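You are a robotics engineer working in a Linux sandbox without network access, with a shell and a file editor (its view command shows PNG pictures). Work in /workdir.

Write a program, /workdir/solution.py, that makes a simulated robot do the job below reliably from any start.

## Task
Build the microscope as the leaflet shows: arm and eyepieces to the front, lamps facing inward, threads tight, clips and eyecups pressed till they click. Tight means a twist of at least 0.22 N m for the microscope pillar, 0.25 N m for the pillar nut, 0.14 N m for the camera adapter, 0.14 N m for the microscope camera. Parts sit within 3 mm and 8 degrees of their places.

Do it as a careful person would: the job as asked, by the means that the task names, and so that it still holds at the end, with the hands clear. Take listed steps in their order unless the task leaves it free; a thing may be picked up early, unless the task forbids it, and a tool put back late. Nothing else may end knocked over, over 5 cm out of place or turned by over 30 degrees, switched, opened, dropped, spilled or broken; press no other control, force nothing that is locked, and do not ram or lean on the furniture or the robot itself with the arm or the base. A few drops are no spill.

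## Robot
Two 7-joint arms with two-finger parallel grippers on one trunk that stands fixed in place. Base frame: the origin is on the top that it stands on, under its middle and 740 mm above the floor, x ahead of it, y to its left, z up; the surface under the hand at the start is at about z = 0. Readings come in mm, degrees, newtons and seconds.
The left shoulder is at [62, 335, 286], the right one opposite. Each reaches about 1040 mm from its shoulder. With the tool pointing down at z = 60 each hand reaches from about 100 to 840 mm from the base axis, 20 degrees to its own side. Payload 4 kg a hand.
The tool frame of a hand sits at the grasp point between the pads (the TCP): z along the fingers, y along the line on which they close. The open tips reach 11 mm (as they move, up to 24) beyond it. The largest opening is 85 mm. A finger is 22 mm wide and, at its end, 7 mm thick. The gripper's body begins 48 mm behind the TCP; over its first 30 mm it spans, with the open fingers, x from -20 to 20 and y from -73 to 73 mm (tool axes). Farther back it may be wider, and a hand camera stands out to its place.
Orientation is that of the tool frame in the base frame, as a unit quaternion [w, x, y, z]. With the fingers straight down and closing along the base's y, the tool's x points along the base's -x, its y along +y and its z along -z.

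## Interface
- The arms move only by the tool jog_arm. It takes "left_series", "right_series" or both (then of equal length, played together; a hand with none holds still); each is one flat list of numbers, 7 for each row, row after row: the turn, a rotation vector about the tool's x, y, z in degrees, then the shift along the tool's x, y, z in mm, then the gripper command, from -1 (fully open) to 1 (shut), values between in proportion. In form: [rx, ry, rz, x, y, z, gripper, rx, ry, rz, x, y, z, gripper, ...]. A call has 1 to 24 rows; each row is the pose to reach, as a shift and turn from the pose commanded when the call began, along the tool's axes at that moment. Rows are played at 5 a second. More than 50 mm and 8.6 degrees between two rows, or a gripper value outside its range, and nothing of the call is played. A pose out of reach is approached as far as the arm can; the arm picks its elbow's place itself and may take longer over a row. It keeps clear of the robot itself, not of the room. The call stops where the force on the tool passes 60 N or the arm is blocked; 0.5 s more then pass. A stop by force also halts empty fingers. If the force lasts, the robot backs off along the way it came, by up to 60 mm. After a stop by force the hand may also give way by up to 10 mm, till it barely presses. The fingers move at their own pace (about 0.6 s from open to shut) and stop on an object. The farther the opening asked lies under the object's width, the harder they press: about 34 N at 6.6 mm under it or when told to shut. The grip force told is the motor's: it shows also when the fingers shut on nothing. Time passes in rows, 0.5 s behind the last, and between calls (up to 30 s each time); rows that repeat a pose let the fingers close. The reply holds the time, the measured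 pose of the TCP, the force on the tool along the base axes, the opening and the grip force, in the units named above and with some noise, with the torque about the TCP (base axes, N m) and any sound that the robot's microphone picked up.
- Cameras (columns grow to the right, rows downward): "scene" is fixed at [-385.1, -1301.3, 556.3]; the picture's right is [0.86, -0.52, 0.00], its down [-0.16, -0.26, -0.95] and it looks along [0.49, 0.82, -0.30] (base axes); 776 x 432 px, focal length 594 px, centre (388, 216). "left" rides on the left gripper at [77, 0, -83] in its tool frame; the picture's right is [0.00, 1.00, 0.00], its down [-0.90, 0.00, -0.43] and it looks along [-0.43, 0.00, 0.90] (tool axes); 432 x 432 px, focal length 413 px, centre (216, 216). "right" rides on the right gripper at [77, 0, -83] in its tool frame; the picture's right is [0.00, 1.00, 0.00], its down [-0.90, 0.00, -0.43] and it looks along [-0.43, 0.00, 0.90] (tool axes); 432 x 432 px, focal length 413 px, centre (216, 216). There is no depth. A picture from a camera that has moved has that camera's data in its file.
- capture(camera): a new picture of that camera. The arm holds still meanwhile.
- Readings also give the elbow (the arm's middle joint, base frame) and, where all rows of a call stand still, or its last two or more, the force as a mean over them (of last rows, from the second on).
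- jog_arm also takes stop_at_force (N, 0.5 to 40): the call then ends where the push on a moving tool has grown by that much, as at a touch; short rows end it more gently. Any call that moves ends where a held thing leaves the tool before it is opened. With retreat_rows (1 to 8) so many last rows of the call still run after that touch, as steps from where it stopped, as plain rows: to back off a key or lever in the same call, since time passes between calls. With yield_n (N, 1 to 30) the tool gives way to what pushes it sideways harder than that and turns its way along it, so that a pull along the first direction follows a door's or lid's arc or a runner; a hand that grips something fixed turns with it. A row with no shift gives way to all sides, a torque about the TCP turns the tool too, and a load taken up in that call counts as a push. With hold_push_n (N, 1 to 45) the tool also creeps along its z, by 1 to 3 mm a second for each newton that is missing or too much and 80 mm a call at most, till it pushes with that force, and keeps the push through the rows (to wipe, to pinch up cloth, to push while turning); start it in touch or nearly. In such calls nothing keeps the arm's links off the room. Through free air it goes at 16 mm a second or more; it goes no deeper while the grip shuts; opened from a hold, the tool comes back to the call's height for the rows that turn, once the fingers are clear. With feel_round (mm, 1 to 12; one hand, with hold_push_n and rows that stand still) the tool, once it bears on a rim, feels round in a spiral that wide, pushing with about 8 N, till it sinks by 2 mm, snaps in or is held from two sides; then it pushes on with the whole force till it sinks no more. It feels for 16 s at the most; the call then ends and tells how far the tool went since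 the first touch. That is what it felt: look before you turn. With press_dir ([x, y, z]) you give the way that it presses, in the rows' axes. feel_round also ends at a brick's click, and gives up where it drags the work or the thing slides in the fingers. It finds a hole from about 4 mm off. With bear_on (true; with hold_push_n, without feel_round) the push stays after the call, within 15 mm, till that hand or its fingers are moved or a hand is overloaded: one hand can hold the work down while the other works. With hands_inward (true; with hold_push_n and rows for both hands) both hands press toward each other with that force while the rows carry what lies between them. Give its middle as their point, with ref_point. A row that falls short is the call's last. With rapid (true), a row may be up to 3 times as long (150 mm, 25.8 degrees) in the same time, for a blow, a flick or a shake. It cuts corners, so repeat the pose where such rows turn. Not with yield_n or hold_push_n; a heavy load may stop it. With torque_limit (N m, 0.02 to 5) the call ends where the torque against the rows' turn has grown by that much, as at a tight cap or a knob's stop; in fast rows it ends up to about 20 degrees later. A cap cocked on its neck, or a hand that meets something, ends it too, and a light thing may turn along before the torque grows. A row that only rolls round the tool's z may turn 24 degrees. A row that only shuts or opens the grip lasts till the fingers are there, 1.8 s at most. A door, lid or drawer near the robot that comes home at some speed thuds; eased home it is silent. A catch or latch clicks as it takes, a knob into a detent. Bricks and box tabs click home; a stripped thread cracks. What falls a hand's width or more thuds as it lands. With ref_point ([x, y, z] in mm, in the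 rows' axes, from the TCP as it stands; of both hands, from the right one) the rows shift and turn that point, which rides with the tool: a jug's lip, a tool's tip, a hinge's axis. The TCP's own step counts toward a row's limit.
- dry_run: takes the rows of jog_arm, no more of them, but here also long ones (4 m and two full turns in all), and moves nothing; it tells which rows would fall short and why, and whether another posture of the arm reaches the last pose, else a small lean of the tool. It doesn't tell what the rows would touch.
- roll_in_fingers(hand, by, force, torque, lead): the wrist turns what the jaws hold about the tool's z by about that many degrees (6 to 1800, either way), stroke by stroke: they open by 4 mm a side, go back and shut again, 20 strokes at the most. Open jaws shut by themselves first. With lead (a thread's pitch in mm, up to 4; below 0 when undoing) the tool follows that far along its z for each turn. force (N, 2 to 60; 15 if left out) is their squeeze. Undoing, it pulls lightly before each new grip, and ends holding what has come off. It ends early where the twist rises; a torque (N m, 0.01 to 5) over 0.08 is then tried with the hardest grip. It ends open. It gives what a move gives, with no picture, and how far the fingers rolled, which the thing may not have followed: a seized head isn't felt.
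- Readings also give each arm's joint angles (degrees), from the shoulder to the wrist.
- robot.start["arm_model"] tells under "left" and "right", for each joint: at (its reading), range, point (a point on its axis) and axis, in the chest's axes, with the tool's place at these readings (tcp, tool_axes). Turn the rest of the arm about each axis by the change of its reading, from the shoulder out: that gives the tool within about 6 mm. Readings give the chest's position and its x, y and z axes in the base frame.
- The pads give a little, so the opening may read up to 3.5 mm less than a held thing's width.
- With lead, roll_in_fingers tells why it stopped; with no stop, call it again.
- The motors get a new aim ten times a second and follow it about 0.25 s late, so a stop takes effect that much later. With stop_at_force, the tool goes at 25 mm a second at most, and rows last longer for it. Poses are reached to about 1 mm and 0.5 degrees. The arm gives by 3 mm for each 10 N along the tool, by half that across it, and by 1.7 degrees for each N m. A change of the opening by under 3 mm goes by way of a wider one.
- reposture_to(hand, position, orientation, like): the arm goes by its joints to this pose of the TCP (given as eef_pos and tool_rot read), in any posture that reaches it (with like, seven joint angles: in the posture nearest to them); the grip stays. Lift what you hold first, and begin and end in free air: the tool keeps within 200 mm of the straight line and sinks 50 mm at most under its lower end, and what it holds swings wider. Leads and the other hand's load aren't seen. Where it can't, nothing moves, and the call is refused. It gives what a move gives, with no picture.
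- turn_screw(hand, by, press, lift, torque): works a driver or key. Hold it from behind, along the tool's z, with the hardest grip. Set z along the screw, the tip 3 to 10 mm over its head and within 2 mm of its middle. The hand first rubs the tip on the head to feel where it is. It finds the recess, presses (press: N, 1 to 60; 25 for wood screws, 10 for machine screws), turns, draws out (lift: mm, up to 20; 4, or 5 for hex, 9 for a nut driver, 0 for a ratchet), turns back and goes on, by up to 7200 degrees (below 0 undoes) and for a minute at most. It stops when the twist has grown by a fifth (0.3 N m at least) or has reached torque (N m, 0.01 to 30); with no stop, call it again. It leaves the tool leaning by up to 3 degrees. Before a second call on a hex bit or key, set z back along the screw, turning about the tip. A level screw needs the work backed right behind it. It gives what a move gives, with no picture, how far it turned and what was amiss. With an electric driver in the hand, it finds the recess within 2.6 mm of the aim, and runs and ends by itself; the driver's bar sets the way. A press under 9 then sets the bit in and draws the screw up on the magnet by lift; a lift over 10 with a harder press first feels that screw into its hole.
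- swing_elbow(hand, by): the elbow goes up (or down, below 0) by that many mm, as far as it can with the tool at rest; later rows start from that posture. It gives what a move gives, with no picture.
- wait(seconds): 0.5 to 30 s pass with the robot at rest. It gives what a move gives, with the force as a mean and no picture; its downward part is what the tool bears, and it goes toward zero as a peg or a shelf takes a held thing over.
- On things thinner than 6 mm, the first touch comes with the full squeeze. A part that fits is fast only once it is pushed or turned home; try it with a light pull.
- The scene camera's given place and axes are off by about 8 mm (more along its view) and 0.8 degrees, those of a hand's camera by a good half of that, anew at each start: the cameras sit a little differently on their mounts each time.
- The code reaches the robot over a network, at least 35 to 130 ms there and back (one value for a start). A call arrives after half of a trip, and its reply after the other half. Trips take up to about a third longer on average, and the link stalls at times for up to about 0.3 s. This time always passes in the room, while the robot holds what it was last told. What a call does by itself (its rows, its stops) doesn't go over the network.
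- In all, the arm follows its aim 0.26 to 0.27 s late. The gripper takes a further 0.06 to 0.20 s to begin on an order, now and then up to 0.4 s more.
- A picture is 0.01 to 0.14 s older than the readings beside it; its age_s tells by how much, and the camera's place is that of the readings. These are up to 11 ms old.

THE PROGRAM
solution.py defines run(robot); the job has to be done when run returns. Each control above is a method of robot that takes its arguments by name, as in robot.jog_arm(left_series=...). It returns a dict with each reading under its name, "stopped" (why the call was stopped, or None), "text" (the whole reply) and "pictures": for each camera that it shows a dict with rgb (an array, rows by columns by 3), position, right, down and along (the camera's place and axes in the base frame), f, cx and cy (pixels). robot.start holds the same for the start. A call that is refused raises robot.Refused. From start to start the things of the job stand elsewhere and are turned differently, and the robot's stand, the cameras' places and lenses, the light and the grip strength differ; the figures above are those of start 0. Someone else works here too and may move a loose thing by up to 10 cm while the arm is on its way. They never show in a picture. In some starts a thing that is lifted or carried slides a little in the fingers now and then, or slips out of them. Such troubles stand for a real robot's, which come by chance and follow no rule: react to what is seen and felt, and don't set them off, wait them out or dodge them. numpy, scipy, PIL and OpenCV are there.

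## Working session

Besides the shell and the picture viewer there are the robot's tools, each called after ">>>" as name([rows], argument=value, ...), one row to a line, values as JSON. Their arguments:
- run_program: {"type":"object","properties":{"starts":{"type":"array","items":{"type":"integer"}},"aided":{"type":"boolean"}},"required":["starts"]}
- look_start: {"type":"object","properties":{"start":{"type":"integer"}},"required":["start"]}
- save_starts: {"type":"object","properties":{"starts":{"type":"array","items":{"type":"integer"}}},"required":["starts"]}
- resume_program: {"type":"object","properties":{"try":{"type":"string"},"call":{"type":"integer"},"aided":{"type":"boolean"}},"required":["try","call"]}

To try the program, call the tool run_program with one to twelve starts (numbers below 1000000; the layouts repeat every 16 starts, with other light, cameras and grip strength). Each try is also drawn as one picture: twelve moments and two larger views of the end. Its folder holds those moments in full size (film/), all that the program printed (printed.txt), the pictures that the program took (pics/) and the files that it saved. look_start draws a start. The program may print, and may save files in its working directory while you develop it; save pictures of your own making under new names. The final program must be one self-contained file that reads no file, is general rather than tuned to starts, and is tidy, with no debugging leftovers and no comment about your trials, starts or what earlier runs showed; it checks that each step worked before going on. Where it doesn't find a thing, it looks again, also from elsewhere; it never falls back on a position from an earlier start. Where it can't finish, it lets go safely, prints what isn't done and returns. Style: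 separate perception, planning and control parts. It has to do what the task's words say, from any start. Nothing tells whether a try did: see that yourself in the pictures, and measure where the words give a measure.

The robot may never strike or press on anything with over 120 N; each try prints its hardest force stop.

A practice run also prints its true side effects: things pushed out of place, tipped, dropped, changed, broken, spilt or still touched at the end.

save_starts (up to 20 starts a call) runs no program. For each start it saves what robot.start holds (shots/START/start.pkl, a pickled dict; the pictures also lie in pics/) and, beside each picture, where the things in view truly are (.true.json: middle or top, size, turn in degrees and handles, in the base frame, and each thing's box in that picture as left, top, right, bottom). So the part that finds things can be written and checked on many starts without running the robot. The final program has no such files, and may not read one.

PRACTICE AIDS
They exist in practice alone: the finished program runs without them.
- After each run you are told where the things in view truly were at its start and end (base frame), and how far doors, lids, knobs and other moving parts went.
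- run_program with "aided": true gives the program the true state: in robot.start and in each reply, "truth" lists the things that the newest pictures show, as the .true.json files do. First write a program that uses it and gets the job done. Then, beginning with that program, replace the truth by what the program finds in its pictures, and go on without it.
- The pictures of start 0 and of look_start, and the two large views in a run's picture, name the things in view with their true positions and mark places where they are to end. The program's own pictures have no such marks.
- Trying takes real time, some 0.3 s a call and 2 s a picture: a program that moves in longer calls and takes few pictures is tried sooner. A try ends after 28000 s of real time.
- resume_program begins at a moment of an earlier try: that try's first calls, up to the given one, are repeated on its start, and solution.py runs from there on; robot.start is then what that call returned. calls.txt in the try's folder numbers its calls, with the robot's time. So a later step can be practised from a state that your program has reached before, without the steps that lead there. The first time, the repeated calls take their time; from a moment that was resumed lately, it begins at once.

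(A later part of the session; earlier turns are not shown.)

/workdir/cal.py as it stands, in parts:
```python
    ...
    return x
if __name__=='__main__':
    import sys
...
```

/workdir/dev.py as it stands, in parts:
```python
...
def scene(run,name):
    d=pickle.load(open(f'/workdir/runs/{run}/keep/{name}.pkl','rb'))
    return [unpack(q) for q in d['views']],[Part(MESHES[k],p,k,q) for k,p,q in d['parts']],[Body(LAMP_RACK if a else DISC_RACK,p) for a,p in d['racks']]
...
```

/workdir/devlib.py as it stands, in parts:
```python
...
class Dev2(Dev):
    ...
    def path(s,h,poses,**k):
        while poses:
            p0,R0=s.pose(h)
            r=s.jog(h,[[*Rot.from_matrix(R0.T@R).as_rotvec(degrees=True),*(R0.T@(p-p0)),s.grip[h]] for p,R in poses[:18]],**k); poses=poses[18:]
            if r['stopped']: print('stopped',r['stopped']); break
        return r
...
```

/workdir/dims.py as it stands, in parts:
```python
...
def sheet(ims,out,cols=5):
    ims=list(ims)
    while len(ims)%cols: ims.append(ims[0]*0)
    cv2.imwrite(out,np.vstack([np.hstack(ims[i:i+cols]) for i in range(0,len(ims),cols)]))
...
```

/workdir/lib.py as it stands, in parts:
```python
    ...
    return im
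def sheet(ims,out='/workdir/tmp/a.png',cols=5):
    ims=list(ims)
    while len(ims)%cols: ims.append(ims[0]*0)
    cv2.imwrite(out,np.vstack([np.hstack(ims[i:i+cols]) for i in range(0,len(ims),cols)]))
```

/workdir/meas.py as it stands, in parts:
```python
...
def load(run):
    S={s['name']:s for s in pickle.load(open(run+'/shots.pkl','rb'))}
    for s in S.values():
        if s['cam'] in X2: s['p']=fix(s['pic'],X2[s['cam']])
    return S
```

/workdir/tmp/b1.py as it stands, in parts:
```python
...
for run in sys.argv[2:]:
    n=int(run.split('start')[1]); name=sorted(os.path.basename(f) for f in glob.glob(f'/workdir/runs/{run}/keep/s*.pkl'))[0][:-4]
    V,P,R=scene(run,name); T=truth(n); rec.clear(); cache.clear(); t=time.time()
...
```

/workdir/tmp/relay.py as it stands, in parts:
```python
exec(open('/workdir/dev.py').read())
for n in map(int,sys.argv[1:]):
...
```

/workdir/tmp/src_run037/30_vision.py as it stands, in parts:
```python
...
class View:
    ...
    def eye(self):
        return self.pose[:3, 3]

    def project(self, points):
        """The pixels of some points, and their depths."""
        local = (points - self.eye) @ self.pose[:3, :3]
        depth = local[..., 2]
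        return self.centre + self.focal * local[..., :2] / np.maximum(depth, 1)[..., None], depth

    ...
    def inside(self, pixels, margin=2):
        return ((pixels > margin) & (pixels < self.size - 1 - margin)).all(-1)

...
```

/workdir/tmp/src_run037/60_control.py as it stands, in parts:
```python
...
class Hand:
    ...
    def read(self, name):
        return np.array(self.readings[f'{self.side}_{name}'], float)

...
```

View /workdir/runs/037_start93/film.png

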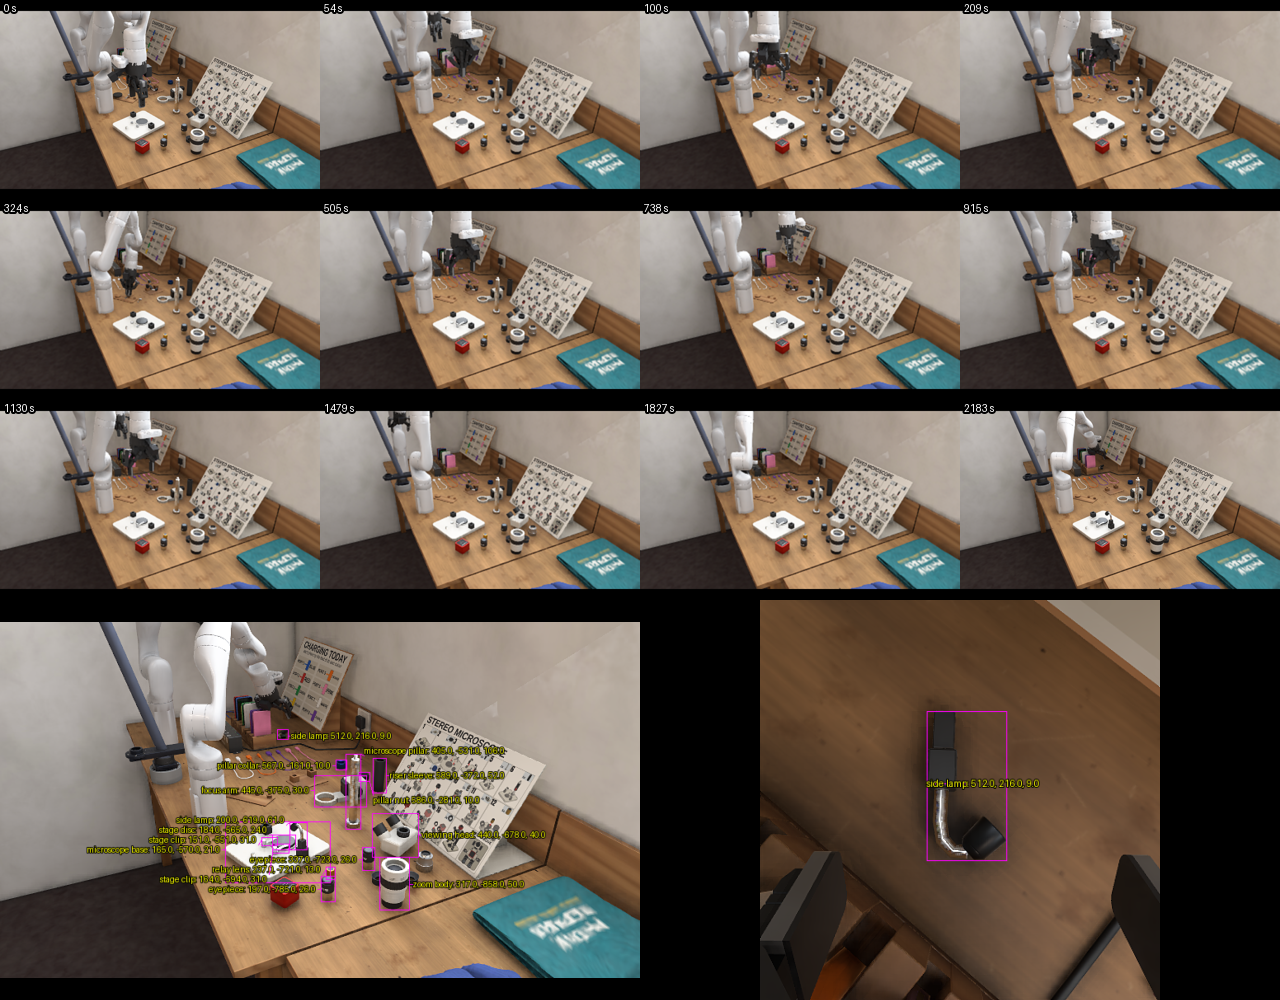

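```bash
cd /workdir; grep -v '^ *[0-9]* *[0-9]*   \(lower\|force\)' runs/037_start93/log.txt | cut -c1-250 | sed -n '141,175p'; echo; grep -v '^ *[0-9]* *[0-9]*   \(lower\|force\)' runs/037_start88/log.txt | cut -c1-250 | sed -n '/fit the first eyepiece/,$p' | head -90
```

```text
1438   2054 in hand [-0.32 -0.07 -0.5  -0.18 -0.02  0.34] 0.33 k1438_45
1441   2061   STOPPED jog_arm stopped in row 15 (left hand): the arm was blocked (hand on something outside); the commanded pose is now the measured one
1441   2061 PRINT Trying to fit the second lamp: the left arm was stopped: stopped in row 15 (left hand): the arm was blocked (hand on something outside); the commanded pose is now the measured one.
1468   2094 parts; missing [] racks 2 cpu 294 head 445,-692,0 L0 q0.80 | sleeve 587,-372,0 L0 q0.79 | eyecup 395,-814,0 L0 q0.81 | nut 585,-281,0 L0 q0.79 | arm 494,-380,0 L0 q0.68 | eyepiece 195,-784,0 L0 q0.75 | eyepiece 335,-723,0 L0 q0.74 | pilla
1485   2126 parts; missing [] racks 2 cpu 297 lamp 535,252,8 L89 q0.41
1488   2126 plan lamp right grip 0 tilt 55 az 90 len 10.55 cost 3.37
1490   2133 short right 17.24 2.64 [ 60.7  42.4   8.6  95.6  15.7  11.2 -30.8] angles: [60.7, 42.4, 8.6, 95.6, 15.7, 11.2, -30.8]
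right_elbow: [206.3, -85.2, 596.6]
right joints allow a turn about the tool's z of: [220.0, -260.0]
chest position: [0.1, -0.0, 285.8]
chest axes: [[1.0, 0.0, 0.0002], [0.0, 1.0, 0.0001], [-0.0002, -0.0001, 1.0]]
stops so far: 4, the hardest at 65 N
1492   2134 short right 20.12 1.47 [ 64.4  42.6  12.9  96.3  15.5  10.  -32.6] gles: [64.4, 42.6, 12.9, 96.3, 15.5, 10.0, -32.6]
right_elbow: [187.4, -75.6, 595.3]
right joints allow a turn about the tool's z of: [210.0, -270.0]
chest position: [-0.0, -0.1, 285.8]
chest axes: [[1.0, 0.0, 0.0003], [0.0, 1.0, 0.0002], [-0.0003, -0.0002, 1.0]]
stops so far: 4, the hardest at 65 N
1494   2135   STOPPED jog_arm stopped in row 1 (right hand): the force on the tool passed its limit at 62 N (the readings are from after the stop); the commanded pose is now the measured one
1494   2135 PRINT Trying to fit the second lamp: the right arm was stopped: stopped in row 1 (right hand): the force on the tool passed its limit at 62 N (the readings are from after the stop); the commanded pose is now the measured one.
1498   2146 short right 41.07 2.68 [-51.1   9.2  42.7  88.8  -7.7  83.5  12.1] 
right_joint angles: [-51.1, 9.2, 42.7, 88.8, -7.7, 83.5, 12.1]
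right_elbow: [102.1, -391.9, 700.0]
right hand out of reach, approached as far as the arm can: row 1
chest position: [0.1, -0.0, 285.8]
chest axes: [[1.0, 0.0, 0.0], [0.0, 1.0, 0.0], [0.0, 0.0, 1.0]]
stops so far: 5, the hardest at 65 N
1516   2174 parts; missing [] racks 2 cpu 301 lamp 535,252,8 L89 q0.40
1519   2174 plan lamp right grip 0 tilt 55 az 90 len 10.55 cost 3.41
1521   2182 short right 19.10 2.54 [ 59.9  42.6   7.5  94.9  18.5  12.1 -33.4] angles: [59.9, 42.6, 7.5, 94.9, 18.5, 12.1, -33.4]
right_elbow: [206.3, -86.1, 596.2]
right joints allow a turn about the tool's z of: [220.0, -260.0]
chest position: [0.1, -0.0, 285.8]
chest axes: [[1.0, 0.0, 0.0001], [0.0, 1.0, 0.0001], [-0.0001, -0.0001, 1.0]]
stops so far: 5, the hardest at 65 N

1284   1893 ===== fit the first eyepiece real 2225 cpu 87
1287   1893 plan eyepiece right grip 0 tilt 0 az 255 len 19.60 cost 2.10
1292   1900 seen eyepiece [ 0.19 -0.08  0.    0.    0.    0.  ] 0.76 k1292_100
1303   1914 grip 29.80 41.8 [-0.49  0.16  0.55] [-0.5  -0.   -1.01 -0.    0.    0.21]
1305   1915 in hand [-0.4   0.58 -1.   -0.6   0.13  0.01] 0.58 k1305_101
1306   1917 PRINT Trying to fit the first eyepiece: the eyepiece has slipped out of the fingers.
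1328   1940 parts; missing [] racks 2 cpu 94 eyecup 337,-842,0 L0 q0.80 | eyecup 270,-823,0 L0 q0.76 | eyepiece 272,-901,0 L0 q0.71 | eyepiece 189,-758,15 L89 q0.70
1331   1940 plan eyepiece right grip 0 tilt 0 az 255 len 19.60 cost 2.10
1336   1954 seen eyepiece [ 0.  0. -0.  0.  0. -0.] 0.75 k1336_102
1348   1968 grip 29.70 41.9 [-0.3  -0.12  0.79] [ 0.48  0.08 -0.21  0.19 -0.43 -0.3 ]
1350   1969 in hand [-0.34  0.61 -0.75 -0.54  0.22  0.01] 0.60 k1350_103
1355   1977 hold 0.13 29.70 k1355_104
1355   1977 slid [ 0.21 -1.52 -2.52 -1.46  0.16  0.04] 0.60 0.54 k1355_105
1355   1977 PRINT The eyepiece has slid in the fingers by 3 mm and 1 degrees.
1359   1980 hold 0.99 29.70 k1359_106
1359   1980 locate viewing head [ 1.2   0.08 -0.    0.   -0.    0.09] 0.66 2252 k1359_107
1384   2010 hold 0.88 29.70 k1384_108
1407   2037 after [ 0.57  1.15 -0.09 -0.25 -0.05  0.  ] 0.62 497 k1407_109
1407   2037 ===== fit the second eyepiece real 2372 cpu 99
1421   2054 parts; missing [] racks 2 cpu 104 eyepiece 189,-758,15 L90 q0.66
1424   2054 plan eyepiece right grip 0 tilt 70 az 180 len 19.60 cost 4.44
1430   2069 seen eyepiece [-0.04  0.59  0.08  0.78  0.05 -0.11] 0.67 k1430_110
1440   2081 grip 29.80 41.5 [0.11 0.54 0.62] [-0.38 -0.12 -0.24 -0.41  0.14 -0.01]
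1442   2082 in hand [ 1.36 -0.07  0.13 -0.02 -0.14  0.02] 0.50 k1442_111
1445   2088   STOPPED jog_arm stopped in row 9 (right hand): the held thing left the tool; the commanded pose is now the measured one
1445   2088   SOUND thud
1445   2088 PRINT Trying to fit the second eyepiece: the right arm was stopped: stopped in row 9 (right hand): the held thing left the tool; the commanded pose is now the measured one.
1466   2110 parts; missing [] racks 2 cpu 111 eyecup 337,-842,0 L0 q0.80 | eyecup 270,-823,0 L0 q0.76 | eyepiece 222,-778,15 L89 q0.69
1480   2132 parts; missing [] racks 2 cpu 115 eyepiece 222,-778,15 L90 q0.62
1483   2132 plan eyepiece right grip 1 tilt 90 az 180 len 22.00 cost 12.04 via [437. 140.] up 0.00
1487   2143 seen eyepiece [-0.02  0.14 -0.14  0.23  0.02  0.02] 0.61 k1487_112
1500   2157 grip 22.70 42.2 [ 0.12 -0.08  0.41] [ 0.27 -0.9  -0.29 -0.04 -0.15 -0.08]
1502   2158 in hand [ 1.18 -0.59 -0.09  0.2  -0.24 -0.01] 0.50 k1502_113
1508   2175 hold 0.23 22.70 k1508_114
1508   2175 slid [-2.48  0.77  1.06 -0.31 10.69 -0.03] 0.50 0.62 k1508_115
1508   2175 PRINT The eyepiece has slid in the fingers by 1 mm and 11 degrees.
1536   2211 parts; missing ['eyepiece'] racks 2 cpu 121 
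1536   2211 PRINT Trying to fit the second eyepiece: the eyepiece is not where it seemed to be.
1552   2238 parts; missing [] racks 2 cpu 124 eyecup 337,-842,0 L0 q0.80 | eyecup 270,-823,0 L0 q0.76 | eyepiece 431,135,15 L89 q0.36
1569   2263 parts; missing [] racks 2 cpu 126 eyepiece 431,135,15 L90 q0.30
1572   2263 not reached right False 70 180 right hand would fall short: row 15, 16 (row 15: joint 6 at its end (1 is at the shoulder); short by 109.0 mm and 0.0 degrees; another posture of the arm reaches the last pose)
1579   2278 plan eyepiece left grip 0 tilt -70 az 0 len 19.60 cost 8.03 via [ 540. -140.] up 1.00
1581   2284   STOPPED jog_arm stopped in row 14 (left hand): the force on the tool passed its limit at 60 N (the readings are from after the stop); the commanded pose is now the measured one
1581   2284 PRINT Trying to fit the second eyepiece: the left arm was stopped: stopped in row 14 (left hand): the force on the tool passed its limit at 60 N (the readings are from after the stop); the commanded pose is now the measured one.
1598   2308 parts; missing [] racks 2 cpu 132 eyepiece 431,135,15 L90 q0.31
1605   2320 plan eyepiece left grip 0 tilt -70 az 0 len 19.60 cost 8.05 via [ 540. -140.] up 1.00
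1607   2325 short left 24.60 1.86 [ 20.3  18.8  21.7 131.3 -51.2  34.1 -86.5] gles: [-41.3, 15.3, 51.4, 85.1, -11.8, 85.3, 12.8]
right_elbow: [141.4, -412.8, 687.8]
left joints allow a turn about the tool's z of: [360.0, -100.0]
chest position: [0.1, -0.1, 285.8]
chest axes: [[1.0, 0.0, 0.0006], [0.0, 1.0, 0.0003], [-0.0006, -0.0003, 1.0]]
stops so far: 1, the hardest at 60 N
1609   2326   STOPPED jog_arm stopped in row 1 (left hand): the force on the tool passed its limit at 70 N (the readings are from after the stop); the commanded pose is now the measured one
1609   2326 PRINT Trying to fit the second eyepiece: the left arm was stopped: stopped in row 1 (left hand): the force on the tool passed its limit at 70 N (the readings are from after the stop); the commanded pose is now the measured one.
1611   2330 short left 8.02 0.79 [-0.2  0.3 36.5 94.6 -0.7 84.6  1.5] 
right_joint angles: [-41.3, 15.3, 51.4, 85.1, -11.8, 85.3, 12.8]
right_elbow: [141.4, -412.8, 687.8]
left joints allow a turn about the tool's z of: [170.0, -170.0]
chest position: [0.2, 0.0, 285.8]
chest axes: [[1.0, 0.0, 0.0], [0.0, 1.0, 0.0], [0.0, 0.0, 1.0]]
stops so far: 2, the hardest at 70 N
1627   2349 parts; missing [] racks 2 cpu 136 eyepiece 431,135,15 L90 q0.31
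1633   2361 plan eyepiece left grip 0 tilt -70 az 0 len 19.60 cost 8.04 via [ 540. -140.] up 1.00
1635   2365 short left 22.90 2.14 [ 20.   19.   20.9 131.1 -50.8  34.1 -87.3] gles: [-45.0, 15.0, 46.7, 84.8, -11.0, 85.1, 12.1]
right_elbow: [133.2, -415.8, 692.7]
left joints allow a turn about the tool's z of: [360.0, -100.0]
chest position: [0.1, -0.1, 285.8]
chest axes: [[1.0, 0.0, 0.0006], [0.0, 1.0, 0.0003], [-0.0006, -0.0003, 1.0]]
stops so far: 2, the hardest at 70 N
1637   2366   STOPPED jog_arm stopped in row 1 (left hand): the force on the tool passed its limit at 64 N (the readings are from after the stop); the commanded pose is now the measured one
1637   2366 PRINT Trying to fit the second eyepiece: the left arm was stopped: stopped in row 1 (left hand): the force on the tool passed its limit at 64 N (the readings are from after the stop); the commanded pose is now the measured one.
1639   2370 short left 11.92 1.66 [ 1.3 -1.6 36.2 96.   0.7 83.7 -0.7] 
right_joint angles: [-45.0, 15.0, 46.7, 84.8, -11.0, 85.1, 12.1]
right_elbow: [133.2, -415.8, 692.7]
left joints allow a turn about the tool's z of: [170.0, -170.0]
chest position: [0.2, 0.0, 285.8]
chest axes: [[1.0, 0.0, 0.0], [0.0, 1.0, 0.0], [0.0, 0.0, 1.0]]
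stops so far: 3, the hardest at 70 N
1652   2389   STOPPED jog_arm stopped in row 10 (right hand): the arm was blocked (hand on something outside); the commanded pose is now the measured one
1652   2389 PRINT A look is left out: the right arm was stopped: stopped in row 10 (right hand): the arm was blocked (hand on something outside); the commanded pose is now the measured one.
1652   2389 parts; missing [] racks 2 cpu 139 eyepiece 431,135,15 L90 q0.32
1655   2400 short right 14.24 0.95 [-61.8  12.7  21.8  83.3  -5.   84.7   4.4] t_joint angles: [-61.8, 12.7, 21.8, 83.3, -5.0, 84.7, 4.4]
right_elbow: [99.4, -414.6, 698.0]
right joints allow a turn about the tool's z of: [230.0, -180.0]
chest position: [0.2, 0.0, 285.8]
chest axes: [[1.0, -0.0001, 0.0], [0.0001, 1.0, 0.0], [0.0, 0.0, 1.0]]
stops so far: 4, the hardest at 70 N
1660   2402 plan eyepiece left grip 0 tilt -70 az 0 len 19.60 cost 8.01 via [ 540. -140.] up 1.00
1662   2407   STOPPED jog_arm stopped in row 14 (left hand): the force on the tool passed its limit at 60 N (the readings are from after the stop); the commanded pose is now the measured one
1662   2407 PRINT Trying to fit the second eyepiece: the left arm was stopped: stopped in row 14 (left hand): the force on the tool passed its limit at 60 N (the readings are from after the stop); the commanded pose is now the measured one.
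```

```bash
cd /workdir; cat src/50_planning.py
```

```text
# ======================================================================
# Planning
# ======================================================================

HANGING = turn('x', 180)


class Linkage:
    """What an arm reaches with its elbow up.  A posture is six numbers: the bearing,
    distance and height of the wrist from the shoulder, the tool's lean (two) and its roll."""

    NEAREST, FARTHEST = 252, 729        # the wrist from the shoulder
    OVERHEAD = 100                      # the wrist from the upright line through the shoulder, at the least

    def __init__(self, start, side):
        model = start['arm_model'][side]
        points, axes = np.array(model['point']), np.array(model['axis'])
        self.shoulder = np.r_[points[0, :2], points[1, 2]] + start['chest position']
        self.upper = abs((points[3] - points[1]) @ axes[2])
        self.fore = abs((points[5] - points[3]) @ axes[4])
        self.tool = abs((model['tcp'] - points[5]) @ axes[6])
        self.signs = np.sign(axes[0, 2]) * np.array([1, 0, -1, 0, -1, 0, -1]) + [0, 1, 0, 1, 0, 1, 0]

    def wrist(self, pose):
        return pose[..., :3, 3] - self.tool * pose[..., :3, 2]

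    def posture(self, pose):
        x, y, z = self.wrist(pose) - self.shoulder
        bearing = heading((x, y))
        local = turn('z', -bearing) @ pose
        lean = unit(np.array([local[1, 2], -local[0, 2]])) * angle_between(local[:3, 2], -UP)
        roll = -heading((from_twist(np.r_[0, 0, 0, -lean, 0]) @ local)[:3, 0])
        return np.r_[bearing, np.hypot(x, y), z, lean, roll]

    def pose(self, posture):
        bearing, distance, height, *lean, roll = posture
        return (shift(*self.shoulder) @ turn('z', bearing) @ shift(distance, 0, height)
                @ from_twist([0, 0, 0, *lean, 0]) @ HANGING @ turn('z', roll) @ shift(z=self.tool))

    def within_reach(self, posture):
        """The posture with the wrist drawn in or pushed out as far as it must be."""
        limits = np.sqrt(np.maximum(np.square([self.NEAREST, self.FARTHEST]) - posture[2] ** 2, self.OVERHEAD ** 2))
        return np.r_[posture[0], np.clip(posture[1], *limits), posture[2:]]

    def joints(self, poses):
        """The joint angles (times the signs, as the arm reads them); NaN where the wrist is out of reach."""
        x, y, z = (self.wrist(poses) - self.shoulder).T
        span = np.sqrt(x * x + y * y + z * z)
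        span = np.where((self.NEAREST - 3 < span) & (span < self.FARTHEST + 3), span, np.nan)
        elbow = np.arccos((span ** 2 - self.upper ** 2 - self.fore ** 2) / (2 * self.upper * self.fore))
        lift = np.arccos(z / span) - np.arctan2(self.fore * np.sin(elbow), self.upper + self.fore * np.cos(elbow))
        bearing = np.arctan2(y, x)
        xs, ys, zs = poses[..., 0, :3].T, poses[..., 1, :3].T, poses[..., 2, :3].T
        outward, across = xs * np.cos(bearing) + ys * np.sin(bearing), ys * np.cos(bearing) - xs * np.sin(bearing)
        cos, sin = np.cos(lift + elbow), np.sin(lift + elbow)
        under, along = outward * cos - zs * sin, outward * sin + zs * cos
        twist, bend = np.arctan2(across[2], under[2]), np.arccos(np.clip(along[2], -1, 1))
        roll, flip = np.arctan2(-along[1], along[0]), np.abs(twist) > np.radians(110)
        angles = [bearing, lift, 0 * lift, elbow, twist + np.pi * flip, np.where(flip, -bend, bend), roll + np.pi * flip]
        return wrap(np.degrees(angles))

    def elbow(self, joints):
        return self.shoulder + apply(turn('z', joints[0]) @ turn('y', joints[1]), [0, 0, self.upper])

    def strain(self, poses):
        """How awkward poses are; infinite where the arm doesn't reach them."""
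        bearing, _, _, elbow, twist, bend, roll = self.joints(poses)
        distance = np.linalg.norm((self.wrist(poses) - self.shoulder)[..., :2], axis=-1)
        reached = ((abs(bearing) < 150) & (abs(bend) < 112) & (abs(roll) < 160) & (abs(wrap(twist + roll)) < 165)
                   & (distance > self.OVERHEAD))
        cost = (ramp(elbow, 40, 15) + ramp(elbow, 132, 143) + ramp(abs(roll), 45, 120) + ramp(bend, 25, 0) / 2
                + ramp(abs(bend), 95, 112) + ramp(abs(twist), 30, 100) + ramp(abs(bearing), 90, 140)
                + ramp(distance, 2 * self.OVERHEAD, self.OVERHEAD))
        return np.where(reached, cost, np.inf)


def ramp(value, start, end):
    """A cost that is 0 up to the start, and has grown to 1 at the end."""
    return np.maximum((value - start) / (end - start), 0) ** 2


class Room:
    """The things that a hand must keep clear of, as a cloud of points above the desk.
    With some slack, the hand may brush them by that much."""

    FAR = 30.0

    def __init__(self, clouds, slack=0.0):
        self.points, self.slack = np.vstack(clouds).astype(np.float32), slack
        self.high = self.points[self.points[:, 2] > 170]

    def around(self, pose, radius=330):
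        """The part of the room that matters for work at a pose."""
        close = np.linalg.norm(self.points[:, :2] - pose[:2, 3], axis=1) < radius
        return Room([self.points[close], self.high], self.slack)

    def clearance(self, pose, boxes, desk=True):
        """The least distance from some boxes, which ride on a pose, to the things and to the desk."""
        middles, halves = boxes.mean(2), np.ptp(boxes, axis=2) / 2
        local = (self.points - pose[:3, 3].astype(np.float32)) @ pose[:3, :3].astype(np.float32)
        low, high = boxes[..., 0].min(0) - self.FAR, boxes[..., 1].max(0) + self.FAR
        for axis in (1, 0, 2):
            local = local[(local[:, axis] > low[axis]) & (local[:, axis] < high[axis])]
        result = self.FAR
        if len(local):
            outside = np.abs(local[:, None] - middles) - halves
            distance = np.sqrt(np.square(np.maximum(outside, 0)).sum(2).min()) + min(outside.max(2).min(), 0)
            result = min(result, distance + self.slack)
        if desk:
            result = min(result, (pose[2, 3] + middles @ pose[2, :3] - halves @ np.abs(pose[2, :3])).min())
        return result

    def blocks_sight(self, eye, target):
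        """Whether things stand in the line from a camera to a target."""
        way = unit(eye - target)
        along = (self.points - target) @ way
        return ((along > 70) & (np.square(self.points - target).sum(1) - along ** 2 < 15 ** 2)).any()

    def arm_clearance(self, linkage, pose):
        """The least distance from the links between the gripper and the elbow."""
        joints = linkage.joints(pose)
        if np.isnan(joints[1]):
            return -np.inf
        chain = [apply(pose, [0, 0, -220]), linkage.wrist(pose), linkage.elbow(joints)]
        result = min(chain[0][2], chain[1][2])
        for a, b in zip(chain, chain[1:]):
            share = np.clip((self.high - a) @ (b - a) / ((b - a) @ (b - a)), 0, 1)
            result = np.linalg.norm(self.high - a - share[:, None] * (b - a), axis=1).min(initial=result)
        return result - 55


def arm_cloud(linkage, pose):
    """Points round the links of an arm that holds its tool at a pose."""
    chain = [linkage.shoulder, linkage.elbow(linkage.joints(pose)), linkage.wrist(pose), pose[:3, 3]]
    spine = np.vstack([np.linspace(a, b, 12) for a, b in zip(chain, chain[1:])])
    return (spine[:, None] + 75 * unit(np.array(list(itertools.product((-1, 0, 1), repeat=3)), float))).reshape(-1, 3)


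def swept_back(boxes, distance):
    """The room that some boxes take as they come in along their z."""
    boxes = boxes.copy()
    boxes[:, 2, 0] -= distance
    return boxes


def load_box(mesh, pose):
    """The bounds of a held part in the tool frame."""
    points = apply(pose, mesh.cloud)
    return np.c_[points.min(0), points.max(0)][None]


def camera_pose(target, distance, azimuth, slant):
    """A camera that looks down at a target from one side."""
    return shift(*target) @ turn('z', azimuth) @ turn('y', slant) @ shift(z=distance) @ HANGING @ turn('z', 90)


STAND_OFF = 80.0      # a hand looks at a part from this far back, and comes in from there
TILTS = (0, 15, -15, 25, -25, 35, -35, 45, -45, 55, -55, 70, -70, 90, -90)
SIDES = ('left', 'right')


@dataclass(eq=False)
class Grasp:
    """The fingers on a part, tilted from the axis of a grip; a shallow grasp suits a part that lies on its side.
    The pose is the tool's, in the part's frame."""
    grip: Grip
    azimuth: float
    tilt: float
    shallow: bool = False

    def __post_init__(self):
        grip = self.grip
        sin, cos = np.sin(np.radians(abs(self.tilt))), np.cos(np.radians(self.tilt))
        self.depth = max(22 * cos - 11 * max(1 - abs(self.tilt) / 40, 0), 8)
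        if self.shallow:
            self.depth = min(self.depth, grip.width / 2 + grip.room - 2)
        corner, slope = 22 * cos - self.depth, sin / max(cos, 1e-6)
        lowest = grip.floor - max(corner - grip.shoulder, 0) * slope
        start = lowest + max(corner, 0) * slope
        self.length = min(grip.top - start, 38 / max(cos, 1e-6), 22 / max(sin, 1e-6))
        frame = turn(*grip.turned) @ shift(grip.centre) @ turn('z', self.azimuth)
        self.contact = apply(frame, [0, 0, start + self.length / 2])
        tip = shift(np.sign(self.tilt) * (corner - 11 * cos), 0, lowest + 11 * sin) @ turn('y', self.tilt) @ HANGING
        self.pose = frame @ tip @ shift(z=-fingertip_reach(grip.width))

    def opening(self, gape=10):
        return min(self.grip.width + gape, 85)

    def fits(self, own):
        """Whether the fingers hold the part, and the hand comes in clear of the rest of it."""
        return (self.length > 2.5 and own.clearance(self.pose, hand_boxes(self.grip.width), desk=False) > -1.5
                and own.clearance(self.pose, swept_back(hand_boxes(self.opening()), STAND_OFF), desk=False) > 0.4)


@lru_cache(maxsize=4)
def possible_grasps(kind, grips):
    """The grasps that some grips allow on a kind of part."""
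    own, families, drawbacks = Room([MESHES[kind].cloud]), [], []
    for (rank, grip), tilt, shallow in itertools.product(enumerate(grips), TILTS, (False, True)):
        if shallow and (abs(tilt) < 30 or Grasp(grip, 0, tilt).depth == Grasp(grip, 0, tilt, True).depth):
            continue
        grasps = [Grasp(grip, azimuth, tilt, shallow) for azimuth in grip.azimuths]
        for family in [[grasp] for grasp in grasps] if SYMMETRY[kind] == 360 else [grasps]:
            if family[0].fits(own):
                families.append(family)
                shortness = ramp(family[0].length, min(grip.top - grip.floor, 10), 2.5)
                drawbacks.append(min(rank, 2) * 0.75 + 2 * shortness + 8 * grip.thin)
    return GraspSet(kind, families, drawbacks)


class GraspSet:
    """Families of grasps on a kind of part.  Those of one family differ by a turn after which
    the part looks the same, so that it may be taken with one and left with another."""

    def __init__(self, kind, families, drawbacks):
        self.kind, self.drawbacks = kind, np.array(drawbacks)
        self.grasps = [grasp for family in families for grasp in family]
        self.bounds = np.cumsum([0, *map(len, families)])
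        self.poses = np.array([grasp.pose for grasp in self.grasps])
        self.levers = np.array([(MESHES[kind].mass_centre - grasp.contact) / max(grasp.length, 8) for grasp in self.grasps])
        boxes = {family[0].grip: hand_boxes(family[0].grip.width) for family in families}
        boxes = np.array([boxes[grasp.grip] for grasp in self.grasps])
        self.middles, self.halves = boxes.mean(3), np.ptp(boxes, axis=3) / 2

    def heights(self, tools):
        """How high each box of the hand is, for the tool's pose in each grasp."""
        rows = tools[:, None, 2]
        return rows[..., 3] + (self.middles * rows[..., :3] - self.halves * np.abs(rows[..., :3])).sum(2)


@dataclass(eq=False)
class Station:
    """A part's pose where it is taken or left, the way by which it leaves or comes, the height of
    the surface under it, and the cost of using that place.  A thread is worked along its axis.
    The sweep is how far the hand is to turn the part there, clockwise."""
    pose: np.ndarray
    way: np.ndarray
    floor: float = 0.0
    fee: float = 0.0
    threaded: bool = False
    part: Part = None
    sweep: float = 0.0

    def swept(self, tool, share=1.0):
        return self.pose @ turn('z', -share * self.sweep) @ inverse(self.pose) @ tool


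def station_of(part):
    return Station(part.pose, 40 * UP, min(part.cloud[:, 2].min(), 20), part=part)


@dataclass
class Berth:
    """A hand at a station: its grasp, and how wide the fingers may open there."""
    station: Station
    grasp: Grasp
    opening: float

    @property
    def tool(self):
        return self.station.pose @ self.grasp.pose

    def distance_from(self, body):
        return Room([body.cloud]).clearance(self.tool, swept_back(hand_boxes(self.opening), STAND_OFF), desk=False)


@dataclass
class Transfer:
    """How a hand takes a part and where it leaves it."""
    side: str
    start: Berth
    end: Berth
    cost: float

    @property
    def goal(self):
        return self.end.tool @ inverse(self.start.grasp.pose)


class Site:
    """What each grasp costs at a station, for each hand.  The costs are guessed
    from the arms' reach, and checked against the things round about on demand."""

    GUESS = 0.7

    def __init__(self, planner, grasps, station, rooms):
        self.planner, self.grasps, self.station, self.rooms = planner, grasps, station, rooms
        self.tools = tools = station.pose @ grasps.poses
        heights = grasps.heights(tools) - station.floor
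        lean = np.degrees(np.arccos(np.clip(-tools[:, :3, 2] @ unit(station.way), -1, 1)))
        torque = (np.cross(grasps.levers @ station.pose[:3, :3].T, WEIGHTS[grasps.kind] * UP) * tools[:, :3, 1]).sum(1)
        shared = self.GUESS + lean / 60 + 2 * ramp(np.abs(torque) / (0.27 * planner.strength), 0.2, 0.9)
        usable = (heights[:, :4].min(1) > 0.5) & (heights[:, 4:].min(1) > 2.5) & (lean < (1 if station.threaded else 100))
        self.costs = np.full((len(SIDES), len(tools)), np.inf)
        for costs, side in zip(self.costs, SIDES):
            strains = [planner.linkages[side].strain(poses) for poses in self.stages(tools[usable])]
            costs[usable] = shared[usable] + np.max(strains, axis=0)
        for side, tool, penalty in planner.shunned:
            alike = (tools[:, :3, :3] * tool[:3, :3]).sum((1, 2)) > 2.85
            self.costs[SIDES.index(side), alike & (np.linalg.norm(tools[:, :3, 3] - tool[:3, 3], axis=1) < 12)] += penalty
        self.openings = np.zeros(self.costs.shape)
        self.table = np.minimum.reduceat(self.costs, grasps.bounds[:-1], axis=1)

    def stages(self, tool):
        return tool, tool @ shift(z=-STAND_OFF), self.station.swept(shift(*self.station.way) @ tool)

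    @cached_property
    def surroundings(self):
        return [self.rooms[side].around(self.station.pose) for side in SIDES]

    def berth(self, hand, family):
        """The best berth of a family, after as many checks as it takes to know it."""
        first, last = self.grasps.bounds[family:family + 2]
        while True:
            best = first + self.costs[hand, first:last].argmin()
            self.table[hand, family] = self.costs[hand, best]
            if self.openings[hand, best] or self.costs[hand, best] == np.inf:
                return Berth(self.station, self.grasps.grasps[best], self.openings[hand, best])
            cost, self.openings[hand, best] = self.check(hand, self.grasps.grasps[best], self.tools[best])
            self.costs[hand, best] += cost - self.GUESS

    def check(self, hand, grasp, tool):
        """The cost of the tight spots as the hand comes in open and moves the part along its way, and the opening."""
        room, station, way, shut = self.surroundings[hand], self.station, self.station.way, hand_boxes(grasp.grip.width)
        for gape, cost in ((10, 0.0), (6, 1.0), (3.5, 3.0)):
            opened = hand_boxes(grasp.opening(gape))
            tips = room.clearance(tool, np.vstack([swept_back(opened[:4], STAND_OFF), shut[:2]]))
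            rest = room.clearance(tool, swept_back(opened[4:], STAND_OFF)) if tips > -3 else -9
            if not -3.5 < min(tips - 0.5, rest - 2.5) <= 0:
                break
        for share in np.linspace(0, 1, int(np.linalg.norm(way) // 30 + abs(station.sweep) // 8) + 2)[1:]:
            moved = station.swept(shift(*way * share) @ tool, share)
            rest = min(rest, room.clearance(moved, shut[2:])) if rest > 2.5 else 0
        linkage = self.planner.linkages[SIDES[hand]]
        links = min(room.arm_clearance(linkage, pose) for pose in self.stages(tool)) if rest > 2.5 and tips > 0.5 else 0
        cost += 2 * ramp(rest, 16, 2.5) + ramp(tips, 6, 0) / 2 + ramp(links, 60, 10)
        return cost if links > 10 else np.inf, grasp.opening(gape)


def cheapest_chain(sources, stops, targets, drawbacks):
    """The cost and the legs of the best way from a source to a target, by up to three stops, as the
    sites' tables have it.  A leg holds the site it starts from, the one it ends at, a hand and a family."""
    ends, best = stops + targets, (np.inf, [])
    tables, fees = np.array([site.table.ravel() for site in ends]), np.array([site.station.fee for site in ends])
    leaving, chains = np.array([site.table.ravel() + site.station.fee for site in sources]), [[] for _ in sources]
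    for starts in [sources, *[stops] * 3 * bool(stops)]:
        origins = leaving.argmin(0)
        arriving = leaving.min(0) + np.tile(drawbacks, len(SIDES)) + tables
        costs = arriving.min(1) + fees
        chains = [chains[origins[column]] + [(starts[origins[column]], end, *divmod(column, len(drawbacks)))]
                  for end, column in zip(ends, arriving.argmin(1))]
        last = len(stops) + costs[len(stops):].argmin()
        best = min(best, (costs[last], chains[last]), key=lambda entry: entry[0])
        leaving = (costs[:, None] + tables)[:len(stops)]
        if leaving.min(initial=np.inf) + tables[len(stops):].min() >= best[0]:
            break
    return best


class Planner:
    """Chooses grasps, and places to look from."""

    DEAREST = 32.0

    def __init__(self, linkages, mounts):
        self.linkages, self.mounts = linkages, mounts
        self.strength = 17.0
        self.shunned = []       # a hand, a pose of its tool that has given trouble, and the cost of trying it again

    def transfer(self, kind, source, stops, targets, rooms):
        """The first transfer on the best way for a part from a source to one of the targets,
        if need be by stops where it is put down and taken anew."""
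        grasps = possible_grasps(kind, GRIPS[kind])
        sources, stops, targets = ([Site(self, grasps, station, rooms) for station in stations]
                                   for stations in ([source], stops, targets))
        while targets:
            cost, legs = cheapest_chain(sources, stops, targets, grasps.drawbacks)
            if cost > self.DEAREST:
                break
            visits = [(site, hand, family) for *sites, hand, family in legs for site in sites]
            if all(self.confirms(*visit) for visit in [visits[0], *visits[:0:-1]]):
                start, end, hand, family = legs[0]
                return Transfer(SIDES[hand], start.berth(hand, family), end.berth(hand, family), cost)
        return None

    @staticmethod
    def confirms(site, hand, family):
        guess = site.table[hand, family]
        site.berth(hand, family)
        return site.table[hand, family] <= guess

    def delivery(self, kind, side, grasp, stations, rooms):
        """The best berth at one of some stations for a hand that has its grasp already, or None."""
        hand, grasps = SIDES.index(side), GraspSet(kind, [[grasp]], [0])
        sites = [Site(self, grasps, station, rooms) for station in stations]
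        while sites:
            site = min(sites, key=lambda site: site.table[hand, 0] + site.station.fee)
            if site.table[hand, 0] == np.inf:
                break
            if self.confirms(site, hand, 0):
                return site.berth(hand, 0)
        return None

    def hold(self, station, grips, rooms):
        """The best way to take hold of a part that stays where it is."""
        site = Site(self, possible_grasps(station.part.kind, grips), station, rooms)
        while True:
            costs = site.table + site.grasps.drawbacks
            hand, family = np.unravel_index(costs.argmin(), costs.shape)
            if costs.min() > self.DEAREST:
                return None
            if self.confirms(site, hand, family):
                return Transfer(SIDES[hand], site.berth(hand, family), site.berth(hand, family), costs.min())

    def viewpoint(self, side, room, target, distance, slant, roll, earlier=()):
        """The cost and the tool's pose of a look at a target, as near to a roll of the wrist as may be,
        and not from the same place as earlier views."""
        linkage = self.linkages[side]
        azimuth = heading(target[:2] - linkage.shoulder[:2]) + roll
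        variants = list(itertools.product((0, -20, 20, -45, 45, -70, 70), (1, 0.9, 1.15), (0, -15, 15, -35, 30)))
        cameras = np.array([camera_pose(target, distance * share, azimuth + extra, slant + more) for extra, share, more in variants])
        tools = cameras @ inverse(self.mounts[side])
        costs = linkage.strain(tools) + np.abs(np.array(variants) - [0, 1, 0]) @ [1 / 100, 2, 1 / 20]
        for view in earlier:
            costs += 1.2 * (np.linalg.norm(cameras[:, :3, 3] - view.eye, axis=1) < 0.2 * distance)
        best = np.inf, None
        for cost, camera, tool in sorted(zip(costs, cameras, tools), key=lambda option: option[0]):
            if cost >= min(best[0], 4):
                break
            if min(room.clearance(tool, hand_boxes(85)), room.arm_clearance(linkage, tool)) > 20:
                best = min(best, (cost + 2 * room.blocks_sight(camera[:3, 3], target), tool), key=lambda option: option[0])
        return best


class Router:
    """Finds a way for a hand, as poses, that passes over the things between a start and a goal."""

    def __init__(self, linkage, room, boxes, start, goal):
        self.linkage, self.room, self.boxes, self.start, self.goal = linkage, room, boxes, start, goal
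        self.ends = [(pose[:3, 3], room.clearance(pose, boxes) - 2) for pose in (start, goal)]
        self.margin = None

    def find(self, loaded):
        first, last = self.linkage.posture(self.start), self.linkage.posture(self.goal)
        for self.margin in (25, 12, 5):
            way = loaded and self.margin > 20 and self.low_first(first, last) or self.along(first, last)
            for height in np.arange(max(self.start[2, 3], self.goal[2, 3]), 620, 45):
                way = way or self.over(first, last, height)
            if way:
                return [self.start, *way[1:-1], self.goal]
        return None

    def low_first(self, first, last):
        """Low over the desk, where a part would not fall far, and up to a high goal only near it."""
        for rise, share in itertools.product((35, 70, 105), (0.8, 0.65, 0.5, 0.35)):
            if self.goal[2, 3] > self.start[2, 3] + rise + 60:
                near_goal = first + share * (last - first)
                corners = [np.r_[posture[:2], height, posture[3:]] for posture, height in
                           ((first, first[2] + rise), (near_goal, first[2] + rise), (near_goal, last[2]))]
                way = self.along(first, *corners, last)
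                if way:
                    return way
        return None

    def over(self, first, last, height):
        """Up to a height, across at it, if need be with the arm drawn in or stretched, and down."""
        a, up = self.climb(first, height - self.start[2, 3])
        b, down = self.climb(last, height - self.goal[2, 3]) if up else (None, None)
        if down:
            for distance in (None, min(a[1], b[1]), max(a[1], b[1])):
                bends = [np.r_[end[0], distance, end[2:]] for end in (a, b) if distance]
                across = self.along(a, *bends, b)
                if across:
                    return up + across + down[::-1]
        return None

    def climb(self, posture, rise):
        """The posture reached and the way up to it: straight, or after a step aside where things are close."""
        steps = [(0, 0), (0, 60), (9, 0), (-9, 0), (0, -60), (9, 60), (-9, 60)]
        for step in steps[:1 if self.margin > 20 else None]:
            aside = posture + np.r_[step, min(rise, 30), 0, 0, 0]
            top = posture + np.r_[step, rise, 0, 0, 0]
            way = self.along(posture, aside, top)
            if way:
                return top, way
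        return None, None

    def along(self, *postures):
        """The poses on straight lines through some postures, or None if one isn't clear."""
        poses = []
        for a, b in zip(postures, postures[1:]):
            size = np.abs(b - a) * [0.017 * max(a[1], b[1]), 1, 1, 6, 6, 2]
            poses += [self.linkage.pose(self.linkage.within_reach(posture))
                      for posture in np.linspace(a, b, int(np.linalg.norm(size) // 20) + 2)]
        return poses if all(map(self.clear, poses[::4] + poses)) else None

    def clear(self, pose):
        wanted = min(self.margin, *(room + 0.1 * np.linalg.norm(pose[:3, 3] - end) for end, room in self.ends))
        return self.room.clearance(pose, self.boxes) > wanted and self.room.arm_clearance(self.linkage, pose) > min(wanted, 10)
```

```bash
cd /workdir; export OMP_NUM_THREADS=1; cat > tmp/mosaic.py <<'EOF'
exec(open('/workdir/dev.py').read())
def mosaic(V,k=1.0):
    xs=np.arange(800,-100,-1/k); ys=np.arange(600,-1100,-1/k); X,Y=np.meshgrid(xs,ys,indexing='ij'); P=np.stack([X,Y,0*X],-1)
    out=np.zeros((*X.shape,3),np.uint8); best=np.full(X.shape,1e9)
    for v in V:
        px,d=v.project(P); sc=np.linalg.norm(P[...,:2]-v.eye[:2],axis=-1)+1e9*~(v.inside(px)&(px[...,1]<300))
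        im=cv2.remap(v.rgb[...,::-1].copy(),px[...,0].astype(np.float32),px[...,1].astype(np.float32),cv2.INTER_LINEAR)
        m=sc<best; out[m]=im[m]; best[m]=sc[m]
    return (255*(out/255)**.7).astype(np.uint8)
def pix(p,k=1.0): return int((600-p[1])*k),int((800-p[0])*k)
def show(run,k=.9,clutter=None,covered=None):
    name=sorted(glob.glob(f'/workdir/runs/{run}/keep/s*.pkl'))[0].split('/')[-1][:-4]
    V,parts,racks=scene(run,name); S=pickle.load(open(sorted(glob.glob(f'/workdir/runs/{run}/state/*.pkl'))[0],'rb'))
    im=mosaic(V,k); a=im.copy()
    clutter=S['clutter'] if clutter is None else clutter; covered=S['covered'] if covered is None else covered
    for p in covered: cv2.circle(im,pix(p,k),1,(255,255,255),-1)
    for p in clutter[np.argsort(clutter[:,2])]:
        cv2.circle(im,pix(p,k),3,cv2.applyColorMap(np.uint8([[min(p[2]/290*255,255)]]),cv2.COLORMAP_JET)[0,0].tolist(),-1)
    for v in V: cv2.drawMarker(im,pix(v.eye,k),(255,0,255))
    for q in (a,im):
      for y in range(-1000,600,200): cv2.putText(q,str(y),pix((-80,y),k),0,.5,(0,255,255))
      for x in range(0,800,100): cv2.putText(q,str(x),pix((x,595),k),0,.5,(0,255,255))
    return a,im
if __name__=='__main__':
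    cv2.imwrite('/workdir/tmp/a.png',np.vstack(show(sys.argv[1])))
EOF
python3 tmp/mosaic.py 037_start93
```

```text
(no output)
```

View /workdir/tmp/a.png

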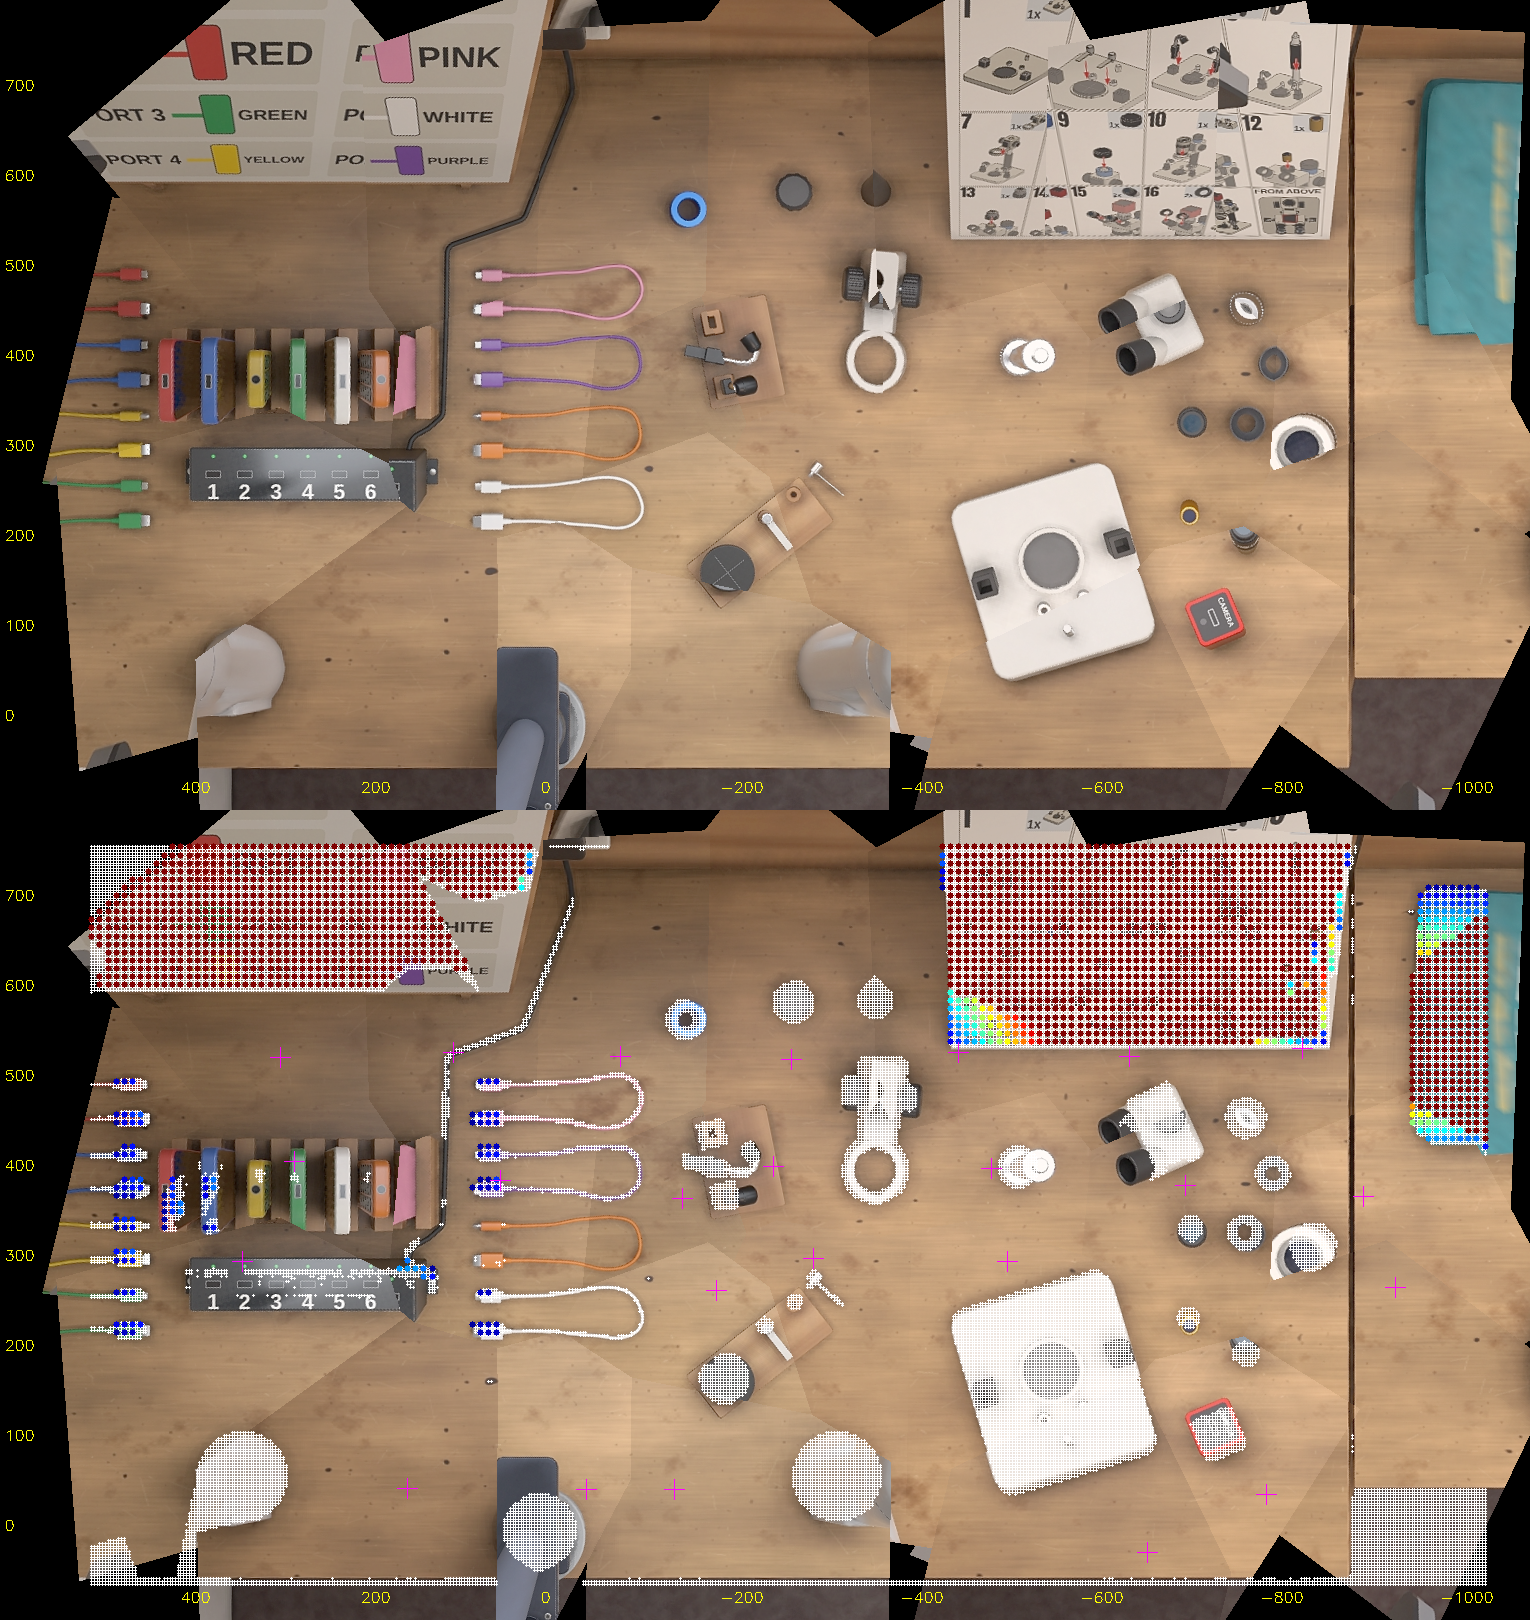

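```bash
cd /workdir; export OMP_NUM_THREADS=1; ls -d runs/*/keep | wc -l; for r in runs/03[4-7]*; do echo -n "$(basename $r):$(ls $r/keep/s*.pkl 2>/dev/null | head -1 | xargs -r basename) "; done; cat > tmp/mos2.py <<'EOF'
exec(open('/workdir/tmp/mosaic.py').read().split("if __name__")[0])
ims=[]
for r in sorted(glob.glob('/workdir/runs/03[67]*'),key=lambda r:int(r.split('start')[1])%16):
    r=os.path.basename(r); a,b=show(r,.3); n=int(r.split('start')[1]); cv2.putText(a,'%d (%d)'%(n,n%16),(200,20),0,.7,(0,0,255),2); ims.append(a)
sheet(ims,cols=4)
EOF
python3 tmp/mos2.py
```

```text
44
034_start17:s0096.pkl 034_start19:s0093.pkl 034_start2:s0094.pkl 034_start20:s0091.pkl 034_start22:s0093.pkl 034_start27:s0091.pkl 035_start64:s0096.pkl 035_start65:s0093.pkl 035_start66:s0099.pkl 035_start67:s0093.pkl 035_start68:s0093.pkl 035_start69:s0091.pkl 035_start70:s0094.pkl 035_start71:s0095.pkl 035_start72:s0093.pkl 035_start73:s0098.pkl 036_start74:s0123.pkl 036_start75:s0114.pkl 036_start76:s0120.pkl 036_start77:s0121.pkl 036_start78:s0120.pkl 036_start79:s0119.pkl 036_start80:s0120.pkl 036_start81:s0116.pkl 036_start82:s0118.pkl 036_start83:s0122.pkl 037_start84:s0118.pkl 037_start85:s0117.pkl 037_start86:s0123.pkl 037_start87:s0122.pkl 037_start88:s0116.pkl 037_start89:s0116.pkl 037_start90:s0120.pkl 037_start91:s0121.pkl 037_start92:s0115.pkl 037_start93:s0118.pkl 
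```

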